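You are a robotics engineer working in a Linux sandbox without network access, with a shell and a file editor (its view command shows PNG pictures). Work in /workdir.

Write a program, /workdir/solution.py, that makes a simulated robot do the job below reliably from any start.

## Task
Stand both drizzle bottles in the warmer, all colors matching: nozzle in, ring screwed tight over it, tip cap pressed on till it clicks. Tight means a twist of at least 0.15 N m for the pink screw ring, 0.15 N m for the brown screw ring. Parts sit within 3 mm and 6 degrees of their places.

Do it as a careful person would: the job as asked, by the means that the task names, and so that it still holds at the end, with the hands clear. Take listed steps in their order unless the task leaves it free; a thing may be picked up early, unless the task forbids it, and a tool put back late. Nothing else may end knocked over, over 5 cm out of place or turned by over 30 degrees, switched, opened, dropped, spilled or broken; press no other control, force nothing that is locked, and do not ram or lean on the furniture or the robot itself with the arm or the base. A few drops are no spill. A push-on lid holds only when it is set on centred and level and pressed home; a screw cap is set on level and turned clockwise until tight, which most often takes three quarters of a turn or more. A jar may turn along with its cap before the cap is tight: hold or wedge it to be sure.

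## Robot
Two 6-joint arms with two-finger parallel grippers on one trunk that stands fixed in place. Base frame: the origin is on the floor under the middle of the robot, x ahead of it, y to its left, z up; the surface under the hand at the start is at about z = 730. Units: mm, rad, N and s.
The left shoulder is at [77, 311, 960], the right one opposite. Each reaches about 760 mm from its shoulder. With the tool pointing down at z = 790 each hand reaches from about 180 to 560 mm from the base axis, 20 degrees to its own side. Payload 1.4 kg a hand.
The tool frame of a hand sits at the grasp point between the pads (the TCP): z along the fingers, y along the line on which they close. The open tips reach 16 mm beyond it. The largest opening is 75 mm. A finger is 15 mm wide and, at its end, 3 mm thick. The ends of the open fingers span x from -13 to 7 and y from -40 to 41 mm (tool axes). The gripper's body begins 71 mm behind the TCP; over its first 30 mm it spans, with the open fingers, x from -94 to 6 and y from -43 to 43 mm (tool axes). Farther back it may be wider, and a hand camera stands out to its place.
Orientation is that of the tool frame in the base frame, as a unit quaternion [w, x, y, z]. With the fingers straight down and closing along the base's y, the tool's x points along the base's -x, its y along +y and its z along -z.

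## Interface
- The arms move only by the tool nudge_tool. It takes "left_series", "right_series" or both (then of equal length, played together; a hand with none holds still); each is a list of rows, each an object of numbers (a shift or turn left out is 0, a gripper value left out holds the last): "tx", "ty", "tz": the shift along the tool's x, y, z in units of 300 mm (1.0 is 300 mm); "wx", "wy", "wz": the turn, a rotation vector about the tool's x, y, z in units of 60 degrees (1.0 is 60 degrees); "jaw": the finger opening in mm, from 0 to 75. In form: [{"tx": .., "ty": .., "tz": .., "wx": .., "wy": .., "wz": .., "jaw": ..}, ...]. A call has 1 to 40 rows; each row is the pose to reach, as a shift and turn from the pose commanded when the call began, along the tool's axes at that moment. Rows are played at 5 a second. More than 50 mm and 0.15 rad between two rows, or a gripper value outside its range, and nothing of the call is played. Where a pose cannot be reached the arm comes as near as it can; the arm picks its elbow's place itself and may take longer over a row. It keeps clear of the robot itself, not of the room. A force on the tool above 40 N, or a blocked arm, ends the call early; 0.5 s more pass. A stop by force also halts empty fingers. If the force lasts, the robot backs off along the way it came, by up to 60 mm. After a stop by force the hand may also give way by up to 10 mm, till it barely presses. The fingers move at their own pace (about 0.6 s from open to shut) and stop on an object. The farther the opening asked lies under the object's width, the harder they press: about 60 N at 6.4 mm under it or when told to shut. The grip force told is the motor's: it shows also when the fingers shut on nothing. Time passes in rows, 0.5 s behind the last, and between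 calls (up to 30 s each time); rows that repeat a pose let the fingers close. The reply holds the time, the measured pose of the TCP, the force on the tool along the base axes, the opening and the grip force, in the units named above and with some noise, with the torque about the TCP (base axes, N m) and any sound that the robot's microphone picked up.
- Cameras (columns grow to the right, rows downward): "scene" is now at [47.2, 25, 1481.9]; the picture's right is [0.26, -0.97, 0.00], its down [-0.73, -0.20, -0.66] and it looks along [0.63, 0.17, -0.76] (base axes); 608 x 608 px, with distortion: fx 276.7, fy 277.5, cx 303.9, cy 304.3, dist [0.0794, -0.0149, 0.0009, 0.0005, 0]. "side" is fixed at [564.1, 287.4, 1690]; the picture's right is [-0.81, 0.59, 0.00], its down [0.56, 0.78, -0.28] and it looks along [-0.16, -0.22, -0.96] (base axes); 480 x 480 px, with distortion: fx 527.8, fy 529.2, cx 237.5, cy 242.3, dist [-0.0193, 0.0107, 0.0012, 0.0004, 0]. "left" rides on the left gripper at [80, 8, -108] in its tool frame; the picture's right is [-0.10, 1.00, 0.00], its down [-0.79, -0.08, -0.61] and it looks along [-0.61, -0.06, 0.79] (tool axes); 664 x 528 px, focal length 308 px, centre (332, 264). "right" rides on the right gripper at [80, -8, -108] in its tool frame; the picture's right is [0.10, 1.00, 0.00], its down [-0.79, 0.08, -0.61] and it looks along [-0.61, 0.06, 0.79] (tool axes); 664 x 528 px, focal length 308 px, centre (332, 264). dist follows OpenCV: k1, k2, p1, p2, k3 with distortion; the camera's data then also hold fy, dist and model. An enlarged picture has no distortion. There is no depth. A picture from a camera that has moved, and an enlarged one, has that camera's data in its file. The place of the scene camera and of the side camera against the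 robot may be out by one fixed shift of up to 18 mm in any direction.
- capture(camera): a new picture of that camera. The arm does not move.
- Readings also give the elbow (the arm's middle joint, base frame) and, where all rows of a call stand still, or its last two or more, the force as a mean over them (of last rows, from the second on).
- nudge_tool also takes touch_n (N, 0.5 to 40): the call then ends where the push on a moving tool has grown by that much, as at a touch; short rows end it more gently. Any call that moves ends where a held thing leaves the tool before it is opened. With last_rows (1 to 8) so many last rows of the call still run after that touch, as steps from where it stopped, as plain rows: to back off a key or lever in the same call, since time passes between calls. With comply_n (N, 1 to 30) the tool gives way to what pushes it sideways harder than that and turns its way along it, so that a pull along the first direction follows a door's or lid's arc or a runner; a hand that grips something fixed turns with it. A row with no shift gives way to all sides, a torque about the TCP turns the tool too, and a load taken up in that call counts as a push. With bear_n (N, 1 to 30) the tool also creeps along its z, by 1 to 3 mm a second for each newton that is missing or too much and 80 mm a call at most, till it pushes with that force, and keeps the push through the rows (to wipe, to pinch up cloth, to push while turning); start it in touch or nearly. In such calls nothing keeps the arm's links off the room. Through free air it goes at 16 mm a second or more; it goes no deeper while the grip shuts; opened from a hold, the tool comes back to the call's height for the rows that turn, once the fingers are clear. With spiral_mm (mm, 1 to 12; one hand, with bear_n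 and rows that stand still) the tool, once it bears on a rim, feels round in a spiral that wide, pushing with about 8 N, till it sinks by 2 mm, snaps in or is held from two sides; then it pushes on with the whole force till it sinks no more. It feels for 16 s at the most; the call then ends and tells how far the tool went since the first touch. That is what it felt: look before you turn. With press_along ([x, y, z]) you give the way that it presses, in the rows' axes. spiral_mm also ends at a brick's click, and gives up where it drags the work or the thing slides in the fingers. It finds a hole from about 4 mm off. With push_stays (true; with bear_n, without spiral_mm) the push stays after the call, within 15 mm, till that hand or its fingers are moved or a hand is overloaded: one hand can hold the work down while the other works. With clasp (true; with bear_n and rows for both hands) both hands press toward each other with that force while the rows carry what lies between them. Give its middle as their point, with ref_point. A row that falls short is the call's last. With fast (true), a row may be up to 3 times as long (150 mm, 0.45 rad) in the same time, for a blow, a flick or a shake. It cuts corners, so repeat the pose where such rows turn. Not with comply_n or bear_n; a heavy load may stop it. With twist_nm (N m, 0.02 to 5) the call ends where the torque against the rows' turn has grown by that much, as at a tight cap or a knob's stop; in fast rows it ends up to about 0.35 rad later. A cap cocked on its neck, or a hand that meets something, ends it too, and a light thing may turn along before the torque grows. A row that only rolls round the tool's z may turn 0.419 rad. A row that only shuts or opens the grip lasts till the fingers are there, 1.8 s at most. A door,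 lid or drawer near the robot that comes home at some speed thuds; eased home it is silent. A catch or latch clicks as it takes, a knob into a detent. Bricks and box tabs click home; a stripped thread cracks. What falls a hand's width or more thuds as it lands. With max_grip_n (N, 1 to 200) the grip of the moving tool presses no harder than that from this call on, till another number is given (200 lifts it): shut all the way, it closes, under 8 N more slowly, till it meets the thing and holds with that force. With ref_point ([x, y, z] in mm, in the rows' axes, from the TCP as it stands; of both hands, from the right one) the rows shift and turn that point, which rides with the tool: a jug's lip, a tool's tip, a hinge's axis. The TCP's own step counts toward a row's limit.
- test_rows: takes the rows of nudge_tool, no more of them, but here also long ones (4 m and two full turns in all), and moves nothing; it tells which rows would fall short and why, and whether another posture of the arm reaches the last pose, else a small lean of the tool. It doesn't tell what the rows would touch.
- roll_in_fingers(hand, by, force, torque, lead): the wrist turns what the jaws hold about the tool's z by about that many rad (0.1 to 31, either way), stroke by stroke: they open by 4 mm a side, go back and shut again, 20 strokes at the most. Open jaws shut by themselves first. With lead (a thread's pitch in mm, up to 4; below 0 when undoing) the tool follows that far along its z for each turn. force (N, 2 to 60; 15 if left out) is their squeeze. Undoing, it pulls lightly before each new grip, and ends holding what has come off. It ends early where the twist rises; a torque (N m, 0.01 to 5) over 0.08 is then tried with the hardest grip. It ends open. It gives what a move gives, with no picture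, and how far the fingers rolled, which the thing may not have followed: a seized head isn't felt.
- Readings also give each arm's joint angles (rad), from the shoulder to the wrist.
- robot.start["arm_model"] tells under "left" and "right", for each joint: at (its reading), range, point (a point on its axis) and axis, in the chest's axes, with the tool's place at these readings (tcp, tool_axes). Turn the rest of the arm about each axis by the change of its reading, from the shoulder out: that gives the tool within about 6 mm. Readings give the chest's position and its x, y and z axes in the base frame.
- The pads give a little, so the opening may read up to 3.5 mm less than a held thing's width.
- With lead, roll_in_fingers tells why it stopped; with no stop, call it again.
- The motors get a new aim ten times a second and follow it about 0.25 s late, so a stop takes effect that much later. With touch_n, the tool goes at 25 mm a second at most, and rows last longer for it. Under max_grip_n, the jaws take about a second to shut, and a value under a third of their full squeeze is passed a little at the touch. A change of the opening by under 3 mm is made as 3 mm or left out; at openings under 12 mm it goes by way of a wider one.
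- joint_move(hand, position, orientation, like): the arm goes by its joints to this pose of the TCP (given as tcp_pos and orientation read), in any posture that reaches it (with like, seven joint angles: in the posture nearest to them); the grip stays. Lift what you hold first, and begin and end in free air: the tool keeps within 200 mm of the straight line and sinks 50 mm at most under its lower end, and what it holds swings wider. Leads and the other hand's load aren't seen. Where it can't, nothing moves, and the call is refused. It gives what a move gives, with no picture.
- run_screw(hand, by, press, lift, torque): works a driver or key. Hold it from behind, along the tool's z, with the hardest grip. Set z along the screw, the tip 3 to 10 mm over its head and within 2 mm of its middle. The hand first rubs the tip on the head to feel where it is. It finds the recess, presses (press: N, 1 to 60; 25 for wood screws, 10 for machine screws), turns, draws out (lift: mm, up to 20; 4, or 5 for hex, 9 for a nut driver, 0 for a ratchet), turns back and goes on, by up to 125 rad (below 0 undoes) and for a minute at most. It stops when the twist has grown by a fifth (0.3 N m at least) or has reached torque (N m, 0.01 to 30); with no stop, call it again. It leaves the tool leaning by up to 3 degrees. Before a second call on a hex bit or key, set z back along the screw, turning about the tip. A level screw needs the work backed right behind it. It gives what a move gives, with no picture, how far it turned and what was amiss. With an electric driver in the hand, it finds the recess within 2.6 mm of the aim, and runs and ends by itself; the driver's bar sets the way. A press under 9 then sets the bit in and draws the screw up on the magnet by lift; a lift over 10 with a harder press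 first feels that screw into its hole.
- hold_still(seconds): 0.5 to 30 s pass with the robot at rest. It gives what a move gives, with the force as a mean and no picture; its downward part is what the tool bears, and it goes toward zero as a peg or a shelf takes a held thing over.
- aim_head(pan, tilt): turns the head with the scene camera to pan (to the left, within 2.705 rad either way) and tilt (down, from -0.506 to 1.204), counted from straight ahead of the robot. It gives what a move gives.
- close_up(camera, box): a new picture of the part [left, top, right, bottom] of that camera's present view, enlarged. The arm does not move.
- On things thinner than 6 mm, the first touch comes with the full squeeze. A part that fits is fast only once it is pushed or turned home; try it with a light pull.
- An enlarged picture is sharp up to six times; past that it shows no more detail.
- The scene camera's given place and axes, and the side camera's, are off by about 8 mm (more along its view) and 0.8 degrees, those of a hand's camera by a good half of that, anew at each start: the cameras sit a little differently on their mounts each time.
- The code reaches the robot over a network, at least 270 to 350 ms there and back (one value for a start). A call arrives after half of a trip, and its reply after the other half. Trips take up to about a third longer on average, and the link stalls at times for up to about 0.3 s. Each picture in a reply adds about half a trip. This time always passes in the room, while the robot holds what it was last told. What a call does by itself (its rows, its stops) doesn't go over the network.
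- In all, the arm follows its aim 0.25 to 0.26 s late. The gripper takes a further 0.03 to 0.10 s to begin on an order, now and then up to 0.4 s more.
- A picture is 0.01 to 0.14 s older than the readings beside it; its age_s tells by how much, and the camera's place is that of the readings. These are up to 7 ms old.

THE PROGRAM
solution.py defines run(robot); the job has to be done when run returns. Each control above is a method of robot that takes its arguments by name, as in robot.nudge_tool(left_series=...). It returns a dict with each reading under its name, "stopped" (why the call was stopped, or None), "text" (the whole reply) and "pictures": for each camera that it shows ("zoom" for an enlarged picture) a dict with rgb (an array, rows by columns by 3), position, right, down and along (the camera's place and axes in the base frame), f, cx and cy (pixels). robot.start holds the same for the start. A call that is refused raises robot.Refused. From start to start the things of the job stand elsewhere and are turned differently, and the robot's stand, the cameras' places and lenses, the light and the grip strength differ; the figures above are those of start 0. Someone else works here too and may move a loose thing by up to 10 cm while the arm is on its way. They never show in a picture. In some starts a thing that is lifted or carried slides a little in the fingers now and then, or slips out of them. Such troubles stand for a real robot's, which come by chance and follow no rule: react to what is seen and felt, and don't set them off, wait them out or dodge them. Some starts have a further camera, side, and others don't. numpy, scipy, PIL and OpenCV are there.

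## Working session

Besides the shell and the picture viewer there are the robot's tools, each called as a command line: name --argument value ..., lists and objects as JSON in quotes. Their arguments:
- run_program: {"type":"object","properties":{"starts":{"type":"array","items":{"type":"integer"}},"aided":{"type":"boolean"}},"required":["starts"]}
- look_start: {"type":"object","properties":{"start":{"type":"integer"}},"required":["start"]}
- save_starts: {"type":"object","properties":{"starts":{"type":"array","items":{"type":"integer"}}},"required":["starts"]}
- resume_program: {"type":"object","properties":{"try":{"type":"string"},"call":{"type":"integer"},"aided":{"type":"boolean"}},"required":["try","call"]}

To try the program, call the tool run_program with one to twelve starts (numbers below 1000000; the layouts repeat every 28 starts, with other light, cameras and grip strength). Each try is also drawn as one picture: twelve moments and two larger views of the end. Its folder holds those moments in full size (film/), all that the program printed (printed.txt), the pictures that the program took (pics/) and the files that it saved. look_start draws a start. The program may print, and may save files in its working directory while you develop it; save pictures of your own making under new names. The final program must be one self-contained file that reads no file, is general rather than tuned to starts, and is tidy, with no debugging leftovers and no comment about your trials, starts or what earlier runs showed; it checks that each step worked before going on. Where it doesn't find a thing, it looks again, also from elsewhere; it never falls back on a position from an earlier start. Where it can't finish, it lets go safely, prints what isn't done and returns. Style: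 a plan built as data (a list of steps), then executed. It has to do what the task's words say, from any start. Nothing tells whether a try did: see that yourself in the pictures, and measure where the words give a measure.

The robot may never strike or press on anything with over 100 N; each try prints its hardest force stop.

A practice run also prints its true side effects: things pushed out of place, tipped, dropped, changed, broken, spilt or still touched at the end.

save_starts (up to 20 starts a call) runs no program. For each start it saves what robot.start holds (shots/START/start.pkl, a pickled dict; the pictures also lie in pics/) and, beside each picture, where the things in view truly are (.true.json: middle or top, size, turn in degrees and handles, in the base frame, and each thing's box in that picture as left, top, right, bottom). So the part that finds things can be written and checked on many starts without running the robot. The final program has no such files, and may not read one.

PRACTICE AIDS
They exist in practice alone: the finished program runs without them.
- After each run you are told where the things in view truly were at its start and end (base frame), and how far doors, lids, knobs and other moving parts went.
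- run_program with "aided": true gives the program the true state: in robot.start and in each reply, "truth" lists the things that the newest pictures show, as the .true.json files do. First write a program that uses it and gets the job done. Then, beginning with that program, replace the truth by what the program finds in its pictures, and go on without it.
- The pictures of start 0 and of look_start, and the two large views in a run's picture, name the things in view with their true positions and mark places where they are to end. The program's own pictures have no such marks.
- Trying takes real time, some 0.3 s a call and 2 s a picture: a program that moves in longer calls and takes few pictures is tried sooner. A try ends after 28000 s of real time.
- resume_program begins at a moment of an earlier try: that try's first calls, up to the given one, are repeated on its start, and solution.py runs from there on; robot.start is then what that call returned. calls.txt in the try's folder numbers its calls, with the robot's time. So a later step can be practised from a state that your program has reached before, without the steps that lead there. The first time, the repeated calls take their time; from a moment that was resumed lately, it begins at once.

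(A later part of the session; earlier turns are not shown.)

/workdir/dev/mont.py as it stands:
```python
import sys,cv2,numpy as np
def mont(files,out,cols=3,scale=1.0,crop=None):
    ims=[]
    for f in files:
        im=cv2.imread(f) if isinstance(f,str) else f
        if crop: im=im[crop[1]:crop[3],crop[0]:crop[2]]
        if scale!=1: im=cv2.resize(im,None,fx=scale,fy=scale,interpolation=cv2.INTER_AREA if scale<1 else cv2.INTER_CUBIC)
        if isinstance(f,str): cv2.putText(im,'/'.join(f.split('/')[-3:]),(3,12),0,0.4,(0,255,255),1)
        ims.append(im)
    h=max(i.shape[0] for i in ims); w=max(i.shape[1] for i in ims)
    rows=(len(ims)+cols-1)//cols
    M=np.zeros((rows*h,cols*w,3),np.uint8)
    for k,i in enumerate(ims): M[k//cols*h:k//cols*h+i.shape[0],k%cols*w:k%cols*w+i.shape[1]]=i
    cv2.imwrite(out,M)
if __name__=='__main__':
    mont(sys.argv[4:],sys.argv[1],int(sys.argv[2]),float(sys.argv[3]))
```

View /workdir/dev/m1.png

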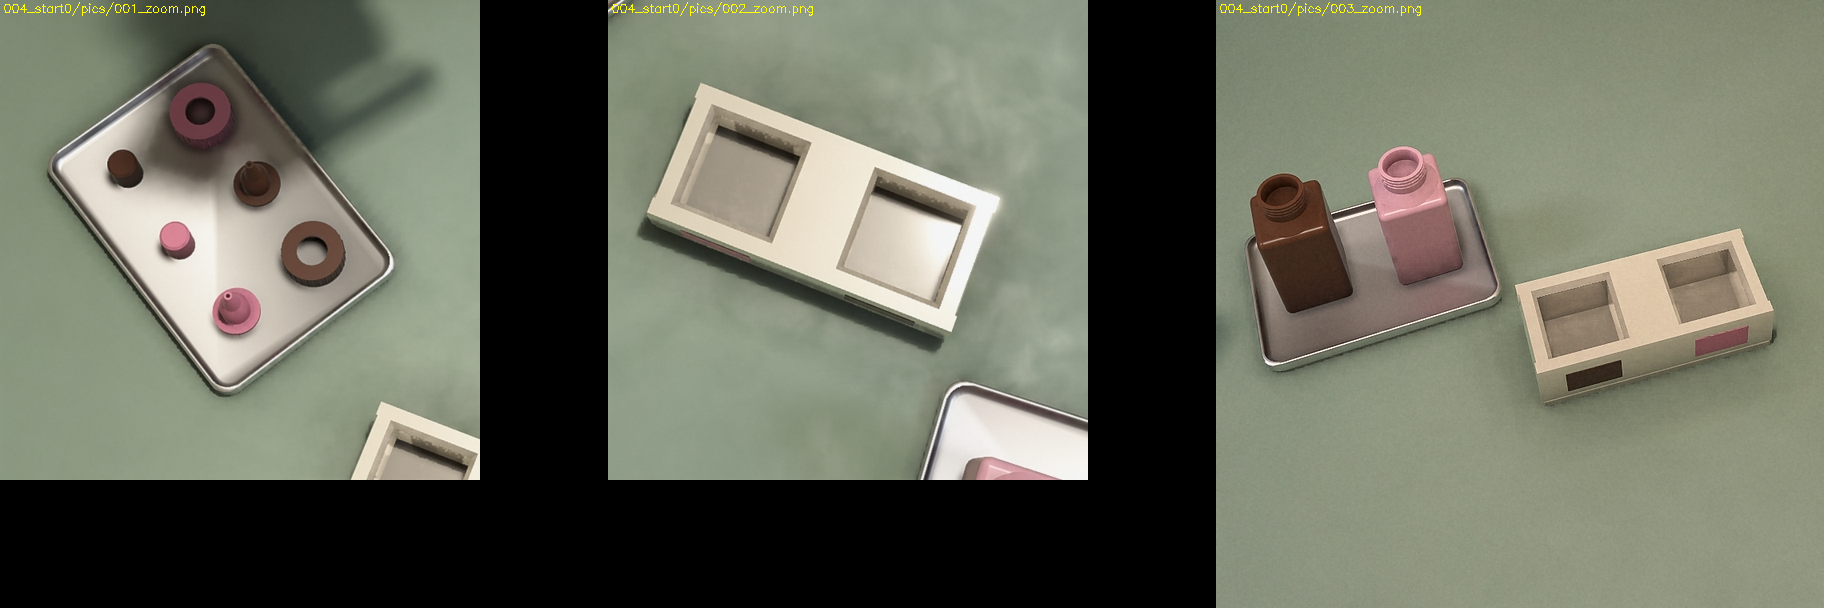

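View /workdir/dev/m2.png

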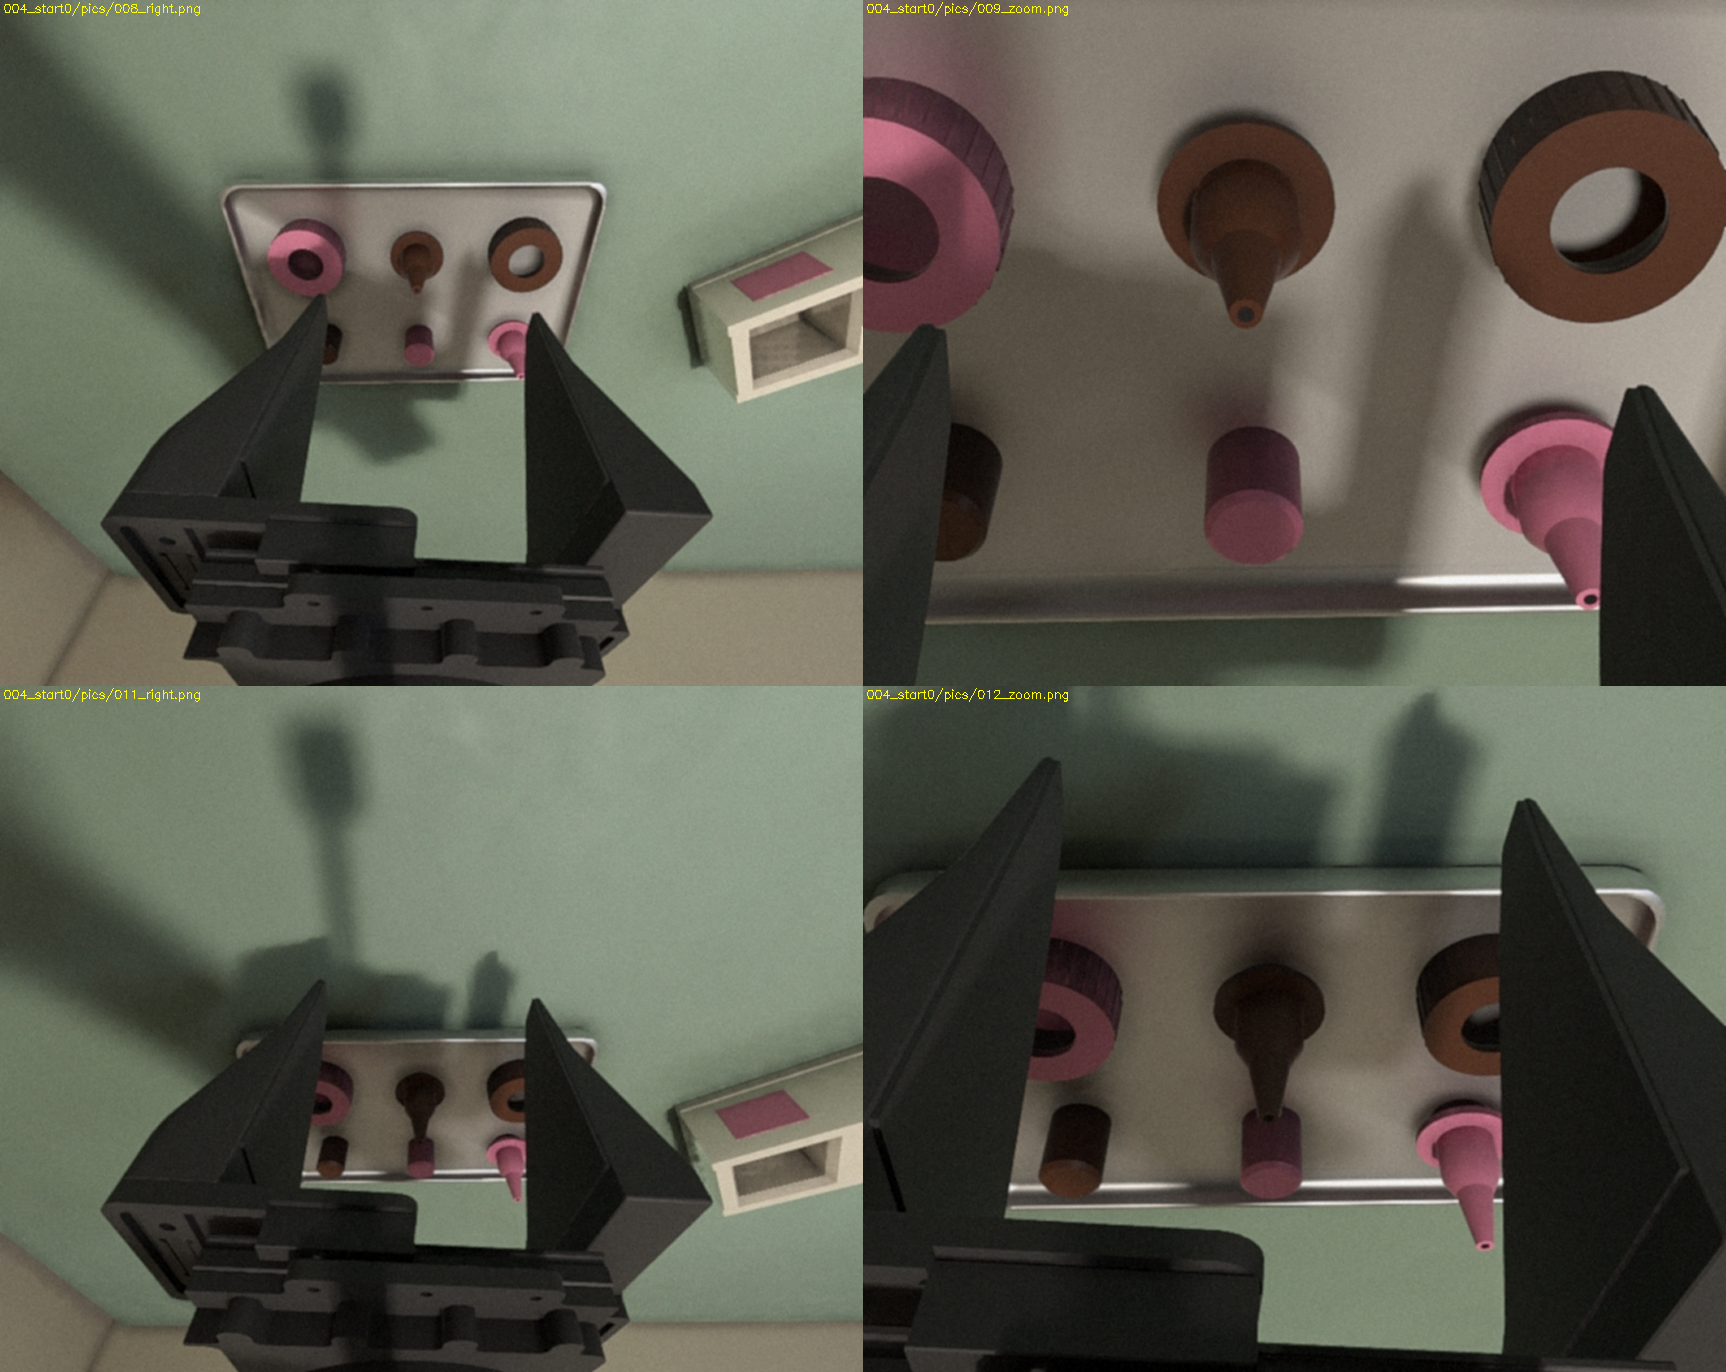

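View /workdir/dev/m3.png

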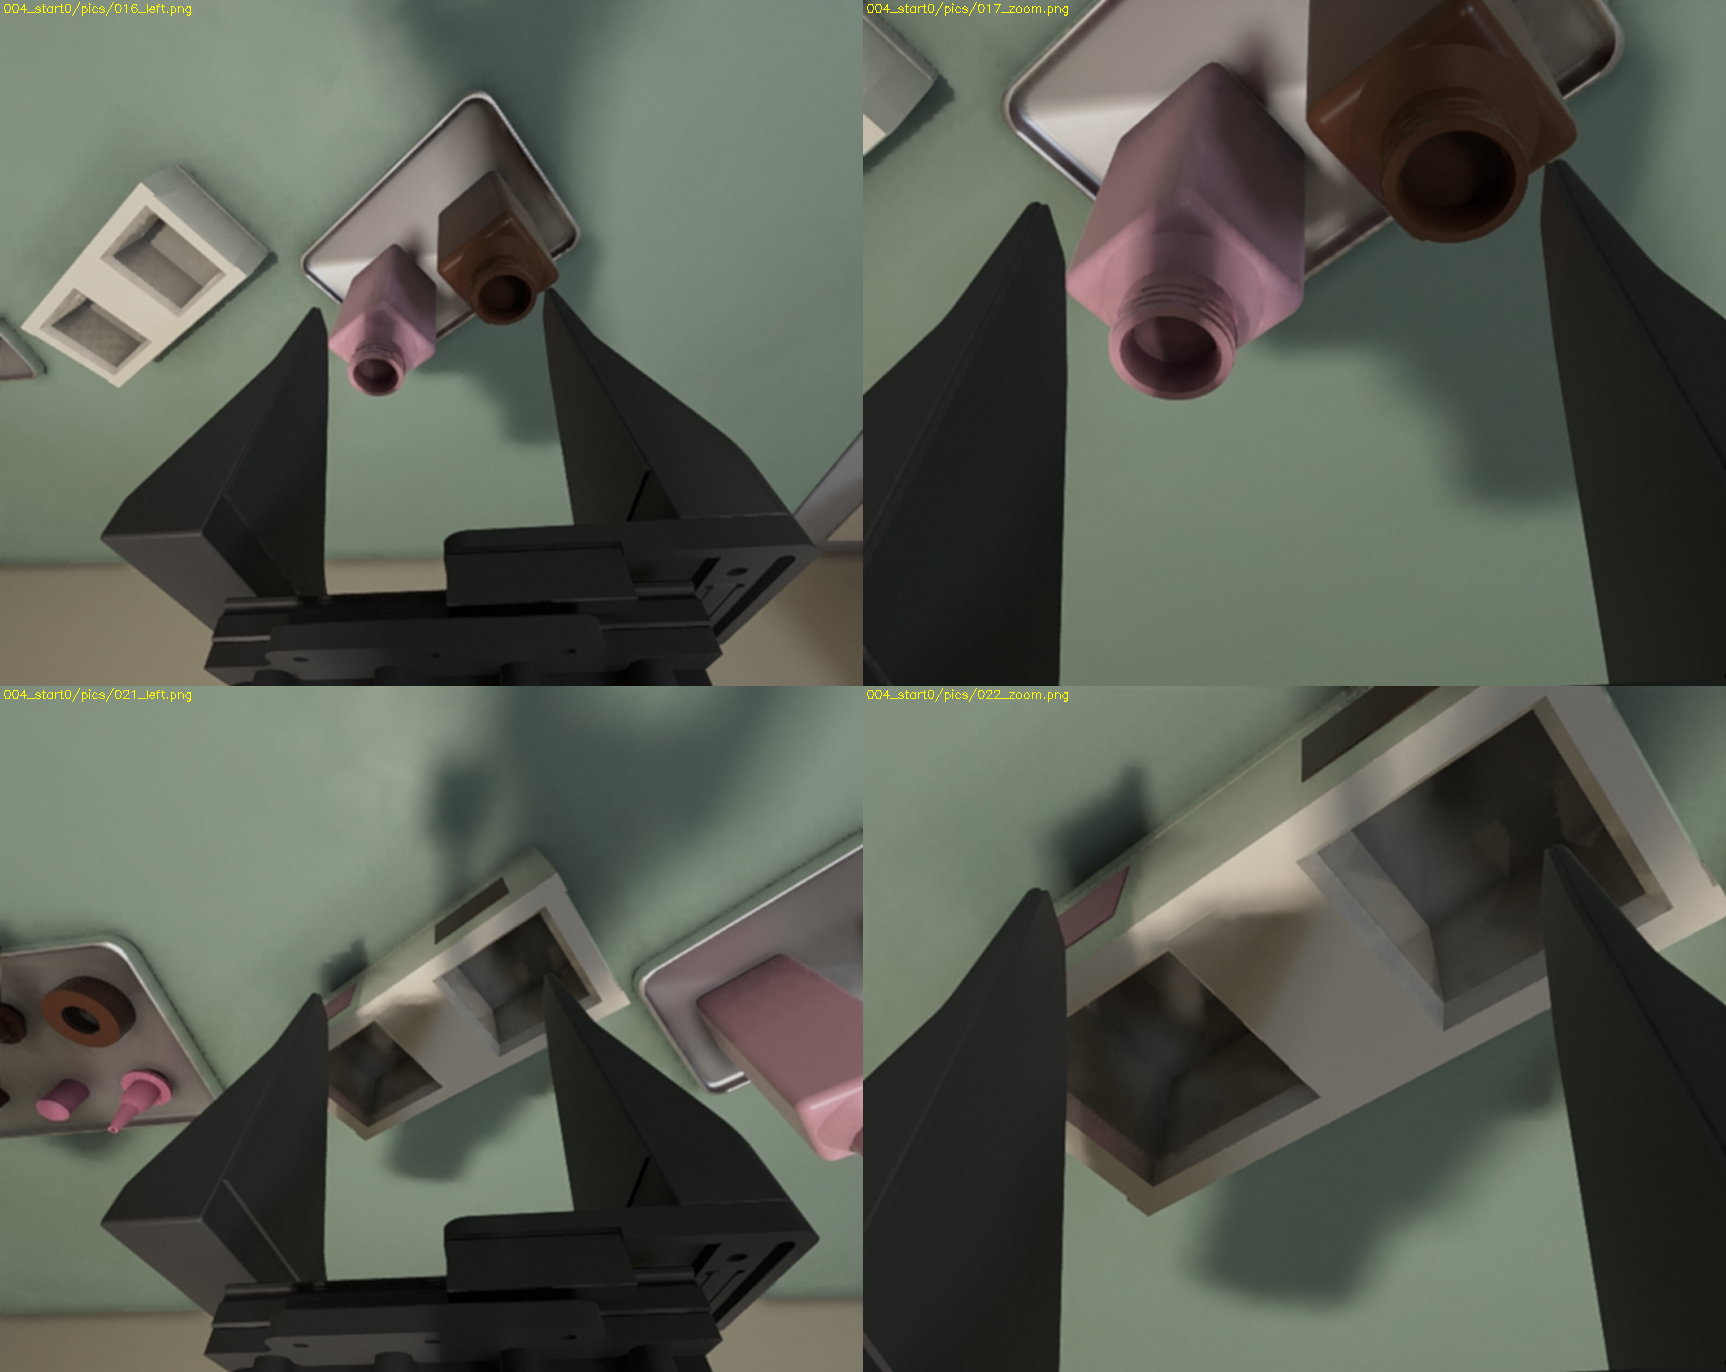

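```bash
cd /workdir; cat > dev/kin0.py <<'E'
import pickle,numpy as np
from scipy.spatial.transform import Rotation as Rot
np.set_printoptions(precision=3,suppress=True,linewidth=150)
def zero(m):
    P=np.array(m['point'],float);A=np.array(m['axis'],float);t=np.array(m['tcp'],float);R=np.array(m['tool_axes']).T
    q0=np.array([0,0,0,np.pi/2,0,np.pi/2,0])
    for j in range(6,-1,-1):
        if j==2: continue
        Q=Rot.from_rotvec(A[j]/np.linalg.norm(A[j])*(q0[j]-m['at'][j])).as_matrix()
        for k in range(j+1,7):
            P[k]=P[j]+Q@(P[k]-P[j]);A[k]=Q@A[k]
        t=P[j]+Q@(t-P[j]);R=Q@R
    return P,A,t,R
for h in('left','right'):
    Z=[zero(pickle.load(open(f'shots/{s}/start.pkl','rb'))['arm_model'][h]) for s in range(40)]
    for i in range(4):
        a=np.array([z[i] for z in Z]);print(h,i);print(a.mean(0));print('sd',a.std(0).max())
for s in range(0,40,4):
    d=pickle.load(open(f'shots/{s}/start.pkl','rb'))
    print(d['chest position'],d['chest axes'],np.array(d['left_tcp_pos'])-d['arm_model']['left']['tcp'])
    for h in('left','right'):
        p=d['pictures'][h];q=d[h+'_orientation'];R=Rot.from_quat(q[1:]+q[:1]).as_matrix()
        print(h,R.T@(p['position']-d[h+'_tcp_pos']),R.T@p['right'],R.T@p['along'],p['f'],p['rgb'].shape,p['cx'],p['cy'])
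    for h in('scene','side'):
        p=d['pictures'][h];print(h,p['position'],p['f'],p['rgb'].shape,p.get('dist'))
E
python3 dev/kin0.py
```

```text
left 0
[[ 60.    300.    -40.9  ]
 [ 80.    299.981  -0.   ]
 [ 80.    299.981  -0.   ]
 [ 80.004 299.985 263.999]
 [324.998 299.983 324.004]
 [399.014 300.    363.507]
 [434.298 299.994 324.011]]
sd 0.05194947154512697
left 1
[[ 0.  0. -1.]
 [-0.  1.  0.]
 [ 0.  0.  0.]
 [-0.  1. -0.]
 [-0.  1. -0.]
 [-0. -0.  1.]
 [-1. -0.  0.]]
sd 9.570611490297717e-05
left 2
[565.295 299.998 280.012]
sd 0.06808564155807618
left 3
[[-0. -0.  1.]
 [ 0.  1.  0.]
 [-1.  0. -0.]]
sd 0.00010337449955662037
right 0
[[  60.    -300.     -40.9  ]
 [  79.997 -299.982   -0.   ]
 [  79.997 -299.982   -0.   ]
 [  80.001 -299.972  264.003]
 [ 325.002 -299.976  324.004]
 [ 399.003 -300.003  363.507]
 [ 434.306 -299.999  324.004]]
sd 0.04984205668403769
right 1
[[ 0.  0.  1.]
 [-0.  1.  0.]
 [ 0.  0.  0.]
 [-0.  1.  0.]
 [-0.  1.  0.]
 [ 0.  0. -1.]
 [ 1.  0.  0.]]
sd 8.074549844956282e-05
right 2
[ 565.312 -299.996  280.006]
sd 0.06055451021520745
right 3
[[ 0. -0.  1.]
 [ 0.  1.  0.]
 [-1.  0.  0.]]
sd 8.495273565383609e-05
[-0.0, 0.0, 959.8] [[1.0, 0.0, 0.0], [0.0, 1.0, 0.0], [0.0, 0.0, 1.0]] [  0.2   0.  960. ]
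left [  80.712    8.559 -106.571] [-0.099  0.995  0.   ] [-0.61 -0.06  0.79] 307.6 (528, 664, 3) 332.0 264.0
right [  78.757   -8.402 -107.952] [0.096 0.995 0.   ] [-0.61   0.058  0.79 ] 307.6 (528, 664, 3) 332.0 264.0
scene [  47.2   25.  1481.9] 276.7 (608, 608, 3) [ 0.079 -0.015  0.001  0.001  0.   ]
side [ 564.1  287.4 1690. ] 527.8 (480, 480, 3) [-0.019  0.011  0.001  0.     0.   ]
[0.0, -0.2, 960.0] [[1.0, 0.0004, 0.0], [-0.0004, 1.0, 0.0], [0.0, 0.0, 1.0]] [ -0.2   0.2 960.1]
left [  80.316    7.248 -106.496] [-0.099  0.995  0.   ] [-0.609 -0.061  0.791] 307.6 (528, 664, 3) 332.0 264.0
right [  79.014   -6.613 -108.223] [0.096 0.995 0.001] [-0.608  0.058  0.792] 307.6 (528, 664, 3) 332.0 264.0
scene [  41.1   17.7 1472.8] 270.2 (608, 608, 3) [ 0.079 -0.015  0.001  0.001  0.   ]
side [ 492.6  -41.2 1703.3] 475.1 (480, 480, 3) [-0.019  0.011  0.001  0.     0.   ]
[-0.1, -0.0, 960.0] [[1.0, 0.0, 0.0], [0.0, 1.0, 0.0], [0.0, 0.0, 1.0]] [  0.   0. 960.]
left [  80.046    7.218 -106.716] [-0.099  0.995 -0.   ] [-0.609 -0.06   0.791] 307.6 (528, 664, 3) 332.0 264.0
right [  80.064   -6.517 -108.106] [ 0.097  0.995 -0.001] [-0.609  0.06   0.791] 307.6 (528, 664, 3) 332.0 264.0
scene [  36.1   27.8 1470.4] 211.5 (608, 608, 3) [ 0.079 -0.015  0.001  0.001  0.   ]
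side [ 632.7   76.1 1681.8] 543.3 (480, 480, 3) [-0.019  0.011  0.001  0.     0.   ]
[-0.0, -0.0, 960.2] [[1.0, 0.0, 0.0], [0.0, 1.0, 0.0], [0.0, 0.0, 1.0]] [ -0.1   0.2 960. ]
left [  79.066    7.577 -106.719] [-0.098  0.995 -0.   ] [-0.61 -0.06  0.79] 307.6 (528, 664, 3) 332.0 264.0
right [  80.257   -8.283 -107.99 ] [ 0.097  0.995 -0.   ] [-0.609  0.06   0.791] 307.6 (528, 664, 3) 332.0 264.0
scene [  34.5   25.9 1468.3] 245.0 (608, 608, 3) [ 0.079 -0.015  0.001  0.001  0.   ]
side [ 750.8   -6.7 2012.6] 629.6 (480, 480, 3) [-0.019  0.011  0.001  0.     0.   ]
[-0.0, 0.0, 960.0] [[1.0, 0.0, 0.0], [0.0, 1.0, 0.0], [0.0, 0.0, 1.0]] [ -0.1   0.  959.9]
left [  79.036    8.303 -106.809] [-0.096  0.995  0.   ] [-0.609 -0.059  0.791] 307.6 (528, 664, 3) 332.0 264.0
right [  80.096   -8.942 -108.12 ] [ 0.098  0.995 -0.   ] [-0.608  0.06   0.791] 307.6 (528, 664, 3) 332.0 264.0
scene [  38.1   17.9 1469.8] 237.7 (608, 608, 3) [ 0.079 -0.015  0.001  0.001  0.   ]
side [ 558.1  -95.1 1676.7] 526.7 (480, 480, 3) [-0.019  0.011  0.001  0.     0.   ]
[0.2, -0.0, 959.9] [[1.0, 0.0004, 0.0], [-0.0004, 1.0, 0.0], [0.0, 0.0, 1.0]] [ -0.4   0.  960.1]
left [  79.917    7.929 -106.703] [-0.099  0.995 -0.001] [-0.609 -0.06   0.791] 307.6 (528, 664, 3) 332.0 264.0
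right [  78.801   -7.267 -108.146] [0.097 0.995 0.001] [-0.61   0.058  0.791] 307.6 (528, 664, 3) 332.0 264.0
scene [  38.7   20.6 1471. ] 236.6 (608, 608, 3) [ 0.079 -0.015  0.001  0.001  0.   ]
side [ 639.9    4.  1674.7] 575.4 (480, 480, 3) [-0.019  0.011  0.001  0.     0.   ]
[-0.0, 0.1, 960.0] [[1.0, 0.0, 0.0], [0.0, 1.0, 0.0], [0.0, 0.0, 1.0]] [  0.   -0.1 960. ]
left [  79.143    8.414 -106.616] [-0.098  0.995  0.001] [-0.608 -0.061  0.792] 307.6 (528, 664, 3) 332.0 264.0
right [  80.273   -9.031 -108.022] [0.096 0.995 0.   ] [-0.609  0.058  0.791] 307.6 (528, 664, 3) 332.0 264.0
scene [  28.7    8.9 1460.2] 243.7 (608, 608, 3) [ 0.079 -0.015  0.001  0.001  0.   ]
side [ 526.6   -5.7 1736.4] 518.5 (480, 480, 3) [-0.019  0.011  0.001  0.     0.   ]
[-0.2, 0.0, 960.1] [[1.0, 0.0, 0.0], [0.0, 1.0, 0.0], [0.0, 0.0, 1.0]] [  0.   -0.2 959.9]
left [  79.945    8.613 -106.815] [-0.096  0.995 -0.003] [-0.609 -0.056  0.792] 307.6 (528, 664, 3) 332.0 264.0
right [  79.002   -8.51  -108.409] [ 0.098  0.995 -0.002] [-0.608  0.061  0.792] 307.6 (528, 664, 3) 332.0 264.0
scene [  44.    28.1 1478.9] 273.5 (608, 608, 3) [ 0.079 -0.015  0.001  0.001  0.   ]
side [ 518.4  194.  1705.6] 548.3 (480, 480, 3) [-0.019  0.011  0.001  0.     0.   ]
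[-0.0, 0.1, 960.1] [[1.0, 0.0, 0.0], [0.0, 1.0, 0.0], [0.0, 0.0, 1.0]] [  0.   -0.2 960.1]
left [  79.058    8.329 -106.842] [-0.098  0.995  0.003] [-0.61  -0.062  0.79 ] 307.6 (528, 664, 3) 332.0 264.0
right [  80.386   -8.426 -108.252] [0.098 0.995 0.001] [-0.61   0.059  0.79 ] 307.6 (528, 664, 3) 332.0 264.0
scene [  38.3   17.8 1469.9] 279.7 (608, 608, 3) [ 0.079 -0.015  0.001  0.001  0.   ]
side [ 599.    93.2 1704.7] 491.7 (480, 480, 3) [-0.019  0.011  0.001  0.     0.   ]
[0.0, 0.0, 960.1] [[1.0, 0.0004, 0.0], [-0.0004, 1.0, 0.0], [0.0, 0.0, 1.0]] [ -0.1   0.4 959.9]
left [  79.516    8.107 -106.856] [-0.097  0.995 -0.001] [-0.61  -0.059  0.791] 307.6 (528, 664, 3) 332.0 264.0
right [  80.09    -8.739 -108.076] [ 0.096  0.995 -0.002] [-0.61  0.06  0.79] 307.6 (528, 664, 3) 332.0 264.0
scene [  41.7   28.5 1476.5] 288.1 (608, 608, 3) [ 0.079 -0.015  0.001  0.001  0.   ]
side [ 319.3   18.2 1697.1] 493.3 (480, 480, 3) [-0.019  0.011  0.001  0.     0.   ]
```

```bash
cd /workdir; cat > dev/t.py <<'E'
import pickle,numpy as np
from scipy.spatial.transform import Rotation as Rot
np.set_printoptions(precision=2,suppress=True,linewidth=190)
for s in range(0,16):
    d=pickle.load(open(f'shots/{s}/start.pkl','rb'))
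    o=[s]
    for h in('left','right'):
        p=d['pictures'][h];q=d[h+'_orientation'];R=Rot.from_quat(q[1:]+q[:1]).as_matrix()
        o+=[h,R.T@(p['position']-d[h+'_tcp_pos']),R.T@p['along'],p['f'],p['rgb'].shape[:2],p['cx'],p['cy'],p.get('dist')]
    print(*o)
E
python3 dev/t.py; python3 dev/mont.py dev/m2.png 3 0.8 shots/{0,1,2,4,8,12}/pics/000_right.png
```

```text
0 left [  80.71    8.56 -106.57] [-0.61 -0.06  0.79] 307.6 (528, 664) 332.0 264.0 None right [  78.76   -8.4  -107.95] [-0.61  0.06  0.79] 307.6 (528, 664) 332.0 264.0 None
1 left [  79.16    7.71 -106.67] [-0.61 -0.06  0.79] 307.6 (528, 664) 332.0 264.0 None right [  80.86   -8.16 -107.96] [-0.61  0.06  0.79] 307.6 (528, 664) 332.0 264.0 None
2 left [  79.29    7.33 -106.74] [-0.61 -0.06  0.79] 307.6 (528, 664) 332.0 264.0 None right [  80.04   -7.66 -106.66] [-0.61  0.06  0.79] 307.6 (528, 664) 332.0 264.0 None
3 left [  79.43    8.59 -106.6 ] [-0.61 -0.06  0.79] 307.6 (528, 664) 332.0 264.0 None right [  79.87   -8.81 -108.14] [-0.61  0.06  0.79] 307.6 (528, 664) 332.0 264.0 None
4 left [  80.32    7.25 -106.5 ] [-0.61 -0.06  0.79] 307.6 (528, 664) 332.0 264.0 None right [  79.01   -6.61 -108.22] [-0.61  0.06  0.79] 307.6 (528, 664) 332.0 264.0 None
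5 left [  79.74    8.85 -106.68] [-0.61 -0.06  0.79] 307.6 (528, 664) 332.0 264.0 None right [  79.07   -8.77 -108.47] [-0.61  0.06  0.79] 307.6 (528, 664) 332.0 264.0 None
6 left [  80.14    7.13 -106.58] [-0.61 -0.06  0.79] 307.6 (528, 664) 332.0 264.0 None right [  79.6    -6.92 -108.11] [-0.61  0.06  0.79] 307.6 (528, 664) 332.0 264.0 None
7 left [  79.12    8.36 -106.62] [-0.61 -0.06  0.79] 307.6 (528, 664) 332.0 264.0 None right [  80.14   -8.8  -107.98] [-0.61  0.06  0.79] 307.6 (528, 664) 332.0 264.0 None
8 left [  80.05    7.22 -106.72] [-0.61 -0.06  0.79] 307.6 (528, 664) 332.0 264.0 None right [  80.06   -6.52 -108.11] [-0.61  0.06  0.79] 307.6 (528, 664) 332.0 264.0 None
9 left [  80.24    6.98 -106.27] [-0.61 -0.06  0.79] 307.6 (528, 664) 332.0 264.0 None right [  79.5   -6.5 -108.1] [-0.61  0.06  0.79] 307.6 (528, 664) 332.0 264.0 None
10 left [  80.22    8.43 -106.85] [-0.61 -0.06  0.79] 307.6 (528, 664) 332.0 264.0 None right [  78.68   -8.51 -108.01] [-0.61  0.06  0.79] 307.6 (528, 664) 332.0 264.0 None
11 left [  80.21    7.75 -106.89] [-0.61 -0.06  0.79] 307.6 (528, 664) 332.0 264.0 None right [  79.3    -6.78 -108.02] [-0.61  0.06  0.79] 307.6 (528, 664) 332.0 264.0 None
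12 left [  79.07    7.58 -106.72] [-0.61 -0.06  0.79] 307.6 (528, 664) 332.0 264.0 None right [  80.26   -8.28 -107.99] [-0.61  0.06  0.79] 307.6 (528, 664) 332.0 264.0 None
13 left [  79.4     8.38 -106.73] [-0.61 -0.06  0.79] 307.6 (528, 664) 332.0 264.0 None right [  79.52   -8.64 -108.19] [-0.61  0.06  0.79] 307.6 (528, 664) 332.0 264.0 None
14 left [  80.42    7.92 -107.12] [-0.61 -0.06  0.79] 307.6 (528, 664) 332.0 264.0 None right [  79.05   -7.77 -108.31] [-0.61  0.06  0.79] 307.6 (528, 664) 332.0 264.0 None
15 left [  80.78    7.03 -106.53] [-0.61 -0.06  0.79] 307.6 (528, 664) 332.0 264.0 None right [  79.2    -6.59 -107.91] [-0.61  0.06  0.79] 307.6 (528, 664) 332.0 264.0 None
```

View /workdir/dev/m2.png

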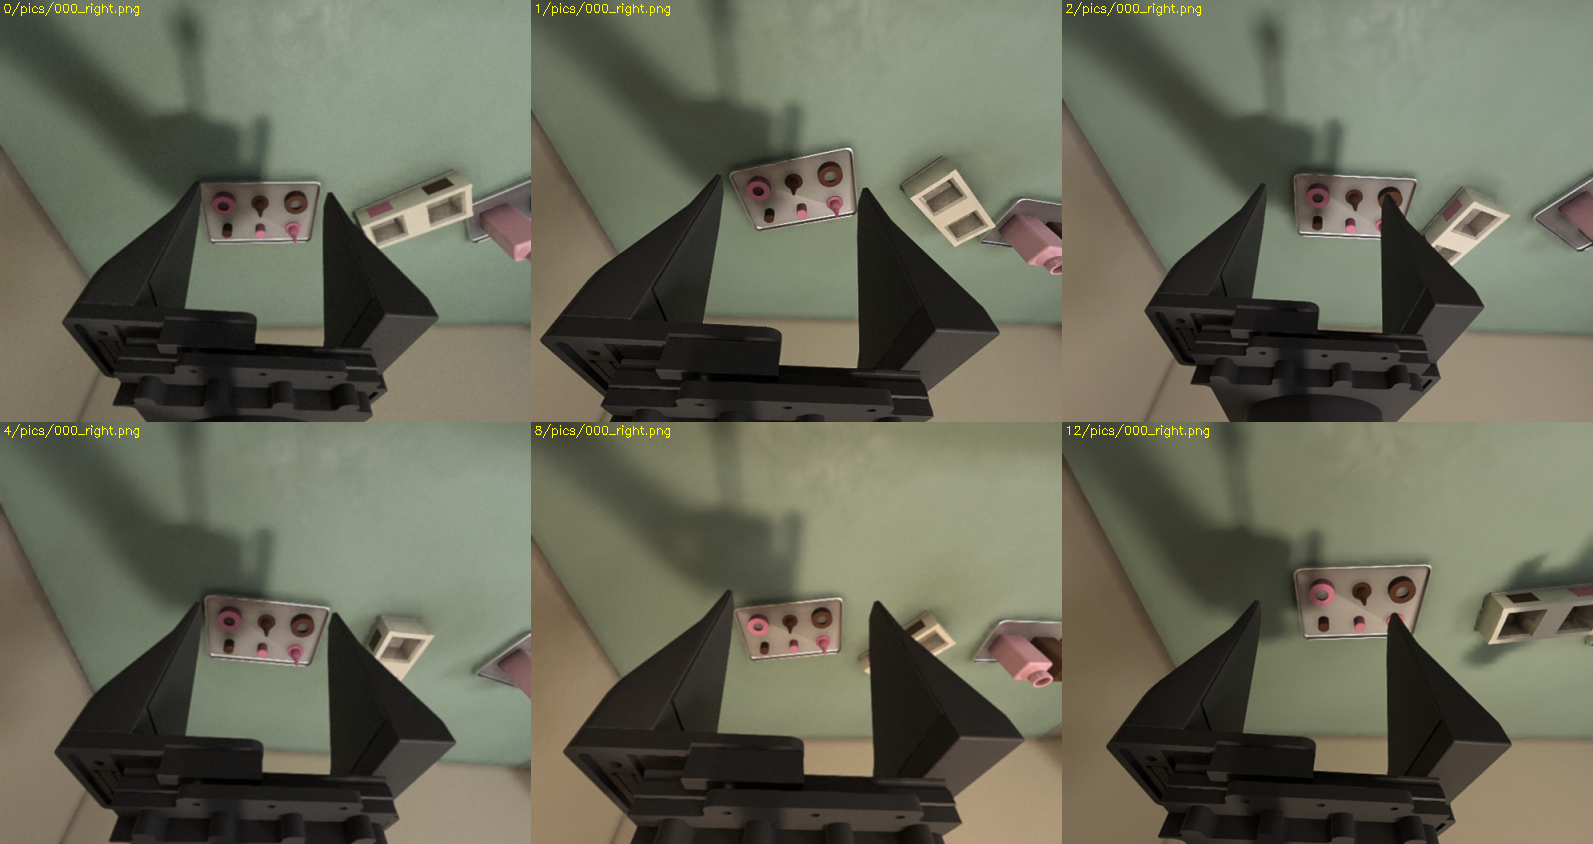

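```bash
cd /workdir; cat > dev/kin.py <<'E'
import numpy as np
from scipy.spatial.transform import Rotation as Rot
def rx(a): c,s=np.cos(a),np.sin(a); return np.array([[1,0,0],[0,c,-s],[0,s,c]])
def ry(a): c,s=np.cos(a),np.sin(a); return np.array([[c,0,s],[0,1,0],[-s,0,c]])
def rz(a): c,s=np.cos(a),np.sin(a); return np.array([[c,-s,0],[s,c,0],[0,0,1]])
def R_of(q): return Rot.from_quat([q[1],q[2],q[3],q[0]]).as_matrix()
SG={'left':1,'right':-1}
LO=np.array([-2.583,-1.536,0.035,-1.536,0.035,-2.059]);HI=np.array([3.019,2.059,3.054,1.536,3.107,2.059])
T0=ry(np.pi/2)
def fk(h,q):
    s=SG[h]
    R=rz(-s*q[0]);p=np.array([60,300.*s,960])+R@[20,0,0]
    R=R@ry(q[1]);p=p+R@[0,0,264]
    R=R@ry(q[2]-np.pi/2);p=p+R@[245,0,60]
    R=R@ry(q[3]);p=p+R@[74,0,0]
    R=R@rz(s*(q[4]-np.pi/2))@rx(-s*q[5])
    return p+R@[166.3,0,-44],R@T0
L2=np.hypot(245,60);A2=np.arctan2(60,245)
def ik(h,p,R):
    s=SG[h]
    Y=p-166.3*R[:,2]-44*R[:,0]-np.array([60,300.*s,960])
    a=np.arctan2(Y[1],Y[0]);M=rz(-a)@R@T0.T
    pit=np.arctan2(-M[2,0],M[0,0]);yaw=np.arcsin(M[1,0])
    N=(ry(pit)@rz(yaw)).T@M;roll=np.arctan2(N[2,1],N[1,1])
    wx=np.hypot(Y[0],Y[1])-20-74*np.cos(pit);wz=Y[2]+74*np.sin(pit)
    d=np.hypot(wx,wz)
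    c=(d*d-264**2-L2**2)/(2*264*L2)
    if abs(c)>1: return None
    b=np.arccos(c)
    q2=np.arctan2(wx,wz)-np.arctan2(L2*np.sin(b),264+L2*np.cos(b))
    q3=b+A2
    return np.array([-s*a,q2,q3,pit-q2-q3+np.pi/2,np.pi/2+s*yaw,-s*roll])
DOWN=np.diag([-1.,1,-1])
def ori(yaw,tilt): return rz(yaw)@ry(-tilt)@DOWN
def q6(j): return np.array(j)[[0,1,3,4,5,6]]
E
cat > dev/t.py <<'E'
import sys;sys.path.insert(0,'dev')
from kin import *
import pickle
np.set_printoptions(precision=3,suppress=True,linewidth=190)
for s in range(4):
    d=pickle.load(open(f'shots/{s}/start.pkl','rb'))
    for h in SG:
        q=q6(d['arm_model'][h]['at']);p,R=fk(h,q)
        print(p-d[h+'_tcp_pos'],Rot.from_matrix(R.T@R_of(d[h+'_orientation'])).as_rotvec(),ik(h,p,R)-q)
for z in(742,760,800,845,880,910,930):
    o=[]
    for t in(0,10,15,20,25,30,35,45,60):
        best=0
        for r in range(250,800,2):
            q=ik('left',np.array([60.+r,300,z]),ori(0,np.radians(t)))
            if q is not None and (q>LO+.05).all() and (q<HI-.05).all() and q[2]>A2+0.35: best=r
        o.append(best)
    print(z,o)
E
python3 dev/t.py
```

```text
[-0.232  0.043  0.04 ] [-0.     0.001 -0.   ] [ 0. -0.  0. -0.  0. -0.]
[-0.03  -0.055 -0.091] [-0.     0.    -0.001] [ 0. -0. -0.  0.  0.  0.]
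[ 0.083 -0.081  0.026] [-0.     0.001 -0.002] [-0.  0.  0. -0.  0. -0.]
[-0.002 -0.212 -0.042] [ 0.     0.    -0.001] [ 0. -0.  0. -0.  0.  0.]
[-0.135 -0.004  0.046] [-0.    -0.     0.002] [-0.  0. -0.  0.  0. -0.]
[-0.135 -0.034  0.127] [-0.     0.001 -0.001] [ 0. -0.  0. -0.  0.  0.]
[-0.069  0.081  0.131] [ 0.    -0.001 -0.001] [ 0. -0.  0. -0.  0.  0.]
[ 0.    -0.034 -0.159] [-0.001 -0.001 -0.001] [ 0. -0.  0. -0.  0.  0.]
742 [482, 526, 546, 568, 588, 610, 630, 666, 710]
760 [482, 524, 546, 566, 588, 608, 628, 666, 712]
800 [476, 518, 540, 562, 584, 604, 626, 664, 714]
845 [468, 510, 530, 552, 574, 596, 618, 658, 712]
880 [458, 498, 520, 542, 564, 586, 608, 652, 708]
910 [440, 488, 508, 532, 554, 576, 600, 644, 702]
930 [426, 478, 500, 522, 546, 568, 592, 636, 698]
```

```bash
cd /workdir; cat > dev/lib.py <<'E'
import numpy as np, pickle, time
from kin import *
np.set_printoptions(precision=2,suppress=True,linewidth=190)
KEEP=('tcp_pos','orientation','ft_force','mean force','moment','opening','grasp_force','joint angles','elbow')
STD={h+'_'+k for h in SG for k in KEEP}|{'text','clock','chest position','chest axes','head pan, tilt','truth','pictures','stopped','arm_model'}|{h+" joints allow a turn about the tool's z of" for h in SG}
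class Dev:
    def __init__(s,robot):
        s.r=robot;s.last=robot.start;s.log=[];s.truth={t['name']:t for t in robot.start.get('truth',[])}
        s.cmd={h:s.pose(h) for h in SG}
    def pose(s,h): return np.array(s.last[h+'_tcp_pos']),R_of(s.last[h+'_orientation'])
    def q(s,h): return q6(s.last[h+'_joint angles'])
    def call(s,name,tag='',**kw):
        r=getattr(s.r,name)(**kw)
        if 'left_tcp_pos' in r: s.last=r
        for t in r.get('truth',[]) or []: s.truth[t['name']]=t
        e={k:v for k,v in r.items() if k!='text'};e.update(name=name,tag=tag,kw=kw,cmd={h:(c[0].copy(),c[1].copy()) for h,c in s.cmd.items()},read={k:v for k,v in s.last.items() if k not in('pictures','text','truth')})
        s.log.append(e)
        x={k:v for k,v in r.items() if k not in STD}
        if x or r['stopped']: print('   ',name,tag,r['stopped'],x)
        return r
    def rows(s,h,p,R,jaw=None,step=35,hold=2,astep=.13):
        p0,R0=s.cmd[h]
        d=R0.T@(np.array(p,float)-p0); w=Rot.from_matrix(R0.T@R).as_rotvec()
        n=max(1,int(np.ceil(max(np.linalg.norm(d)/step,np.linalg.norm(w)/astep))))
        rows=[]
        for i in list(range(1,n+1))+[n]*hold:
            r=dict(zip(('tx','ty','tz','wx','wy','wz'),map(float,np.r_[d*i/n/300,w*i/n/(np.pi/3)])))
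            if jaw is not None: r['jaw']=float(jaw)
            rows.append(r)
        return rows
    def move(s,h,p,R=None,jaw=None,step=35,hold=2,tag='',**kw):
        if R is None:R=s.cmd[h][1]
        rows=s.rows(h,p,R,jaw,step,hold)
        s.cmd[h]=(np.array(p,float),R)
        return s.call('nudge_tool',tag,**{h+'_series':rows},**kw)
    def jm(s,h,p,R,tag=''):
        q=Rot.from_matrix(R).as_quat();s.cmd[h]=(np.array(p,float),R)
        return s.call('joint_move',tag,hand=h,position=[float(x) for x in p],orientation=[float(q[i]) for i in(3,0,1,2)])
    def save(s): pickle.dump(s.log,open('log.pkl','wb'))
def radial(h,p): return np.arctan2(p[1]-300*SG[h],p[0]-60)
E
cat > solution.py <<'E'
import sys;sys.path.insert(0,'/workdir/dev')
from lib import *
def run(robot):
    D=Dev(robot);h='left'
    p=np.array([480,170,900.]);R=ori(radial(h,p),np.radians(25))
    t=time.time();r=D.jm(h,p,R);print(r['text'],time.time()-t)
    for i in range(3): D.move(h,p,R,tag='still')
    for ax in range(3):
        o=np.zeros(3)
        for d in [3]*5+[-3]*10+[3]*5:
            o[ax]+=d;D.move(h,p+o,R,hold=1,tag='ax%d'%ax)
    rng=np.random.default_rng(0)
    for i in range(25):
        while 1:
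            p=np.array([rng.uniform(350,560),rng.uniform(50,250),rng.uniform(850,950)]);R=ori(radial(h,p)+rng.uniform(-.5,.5),rng.uniform(0.1,.6))
            q=ik(h,p,R)
            if q is not None and (q>LO+.1).all() and (q<HI-.1).all() and q[2]>.6:break
        D.move(h,p,R,tag='rand')
    D.call('hold_still',seconds=5)
    D.save()
E
```

```text
(no output)
```

run_program --starts '[0]' --aided true

```text
start 0: the program ran to its end; ended at 143 s after 90 calls; force stops 0; side effects: none; picture: runs/005_start0/film.png
truly, at the start (base frame, mm): bottle warmer middle [487.0, 169.0, 752.0], turned 123.0 degrees; pink drizzle bottle middle [505.0, 345.0, 788.0], turned -54.0 degrees; pink nozzle middle [538.0, -27.0, 755.0], turned 92.0 degrees; brown drizzle bottle middle [461.0, 412.0, 788.0], turned -54.0 degrees; brown nozzle middle [481.0, -90.0, 755.0], turned 92.0 degrees; pink screw ring middle [483.0, -150.0, 742.0], turned 92.0 degrees; pink tip cap middle [543.0, -87.0, 745.0], turned 92.0 degrees; brown screw ring middle [478.0, -30.0, 742.0], turned 92.0 degrees; brown tip cap middle [543.0, -147.0, 745.0], turned 92.0 degrees; nozzle tray middle [511.0, -89.0, 735.0], turned -88.0 degrees; bottle tray middle [481.0, 377.0, 735.0], turned -54.0 degrees
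truly, at the end (base frame, mm): bottle warmer middle [487.0, 169.0, 752.0], turned 123.0 degrees; pink drizzle bottle middle [505.0, 345.0, 788.0], turned -54.0 degrees; pink nozzle middle [538.0, -27.0, 755.0], turned 92.0 degrees; brown drizzle bottle middle [461.0, 412.0, 788.0], turned -54.0 degrees; brown nozzle middle [481.0, -90.0, 755.0], turned 92.0 degrees; pink screw ring middle [483.0, -150.0, 742.0], turned 92.0 degrees; pink tip cap middle [543.0, -87.0, 745.0], turned 92.0 degrees; brown screw ring middle [478.0, -30.0, 742.0], turned 92.0 degrees; brown tip cap middle [543.0, -147.0, 745.0], turned 92.0 degrees; bottle tray middle [481.0, 377.0, 735.0], turned -54.0 degrees; nozzle tray middle [511.0, -89.0, 735.0], turned -88.0 degrees
clock: 1.5
left_tcp_pos: [479.2, 168.6, 903.7]
left_orientation: [0.217, 0.15, 0.964, -0.032]
left_ft_force: [1.2, -0.8, 0.6]
left_moment: [0.04, 0.09, -0.02]
left_opening: 75.0
left_grasp_force: 0.1
left_joint angles: [0.305, 0.433, 0.0, 1.618, 0.648, 1.573, -0.003]
left_elbow: [184.9, 261.0, 1200.0]
right_tcp_pos: [317.5, -100.5, 963.6]
right_orientation: [0.0, -0.002, 1.0, 0.008]
right_ft_force: [0.5, -0.2, -0.7]
right_moment: [0.03, 0.02, -0.03]
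right_opening: 75.0
right_grasp_force: 0.0
right_joint angles: [0.579, 0.337, 0.0, 1.494, 1.3, 1.557, 0.574]
right_elbow: [150.1, -241.0, 1208.9]
chest position: [-0.0, -0.1, 959.8]
chest axes: [[1.0, -0.0002, 0.0], [0.0002, 1.0, 0.0001], [0.0, -0.0001, 1.0]]
head pan, tilt: [0.262, 0.857] 1.0131638050079346
```

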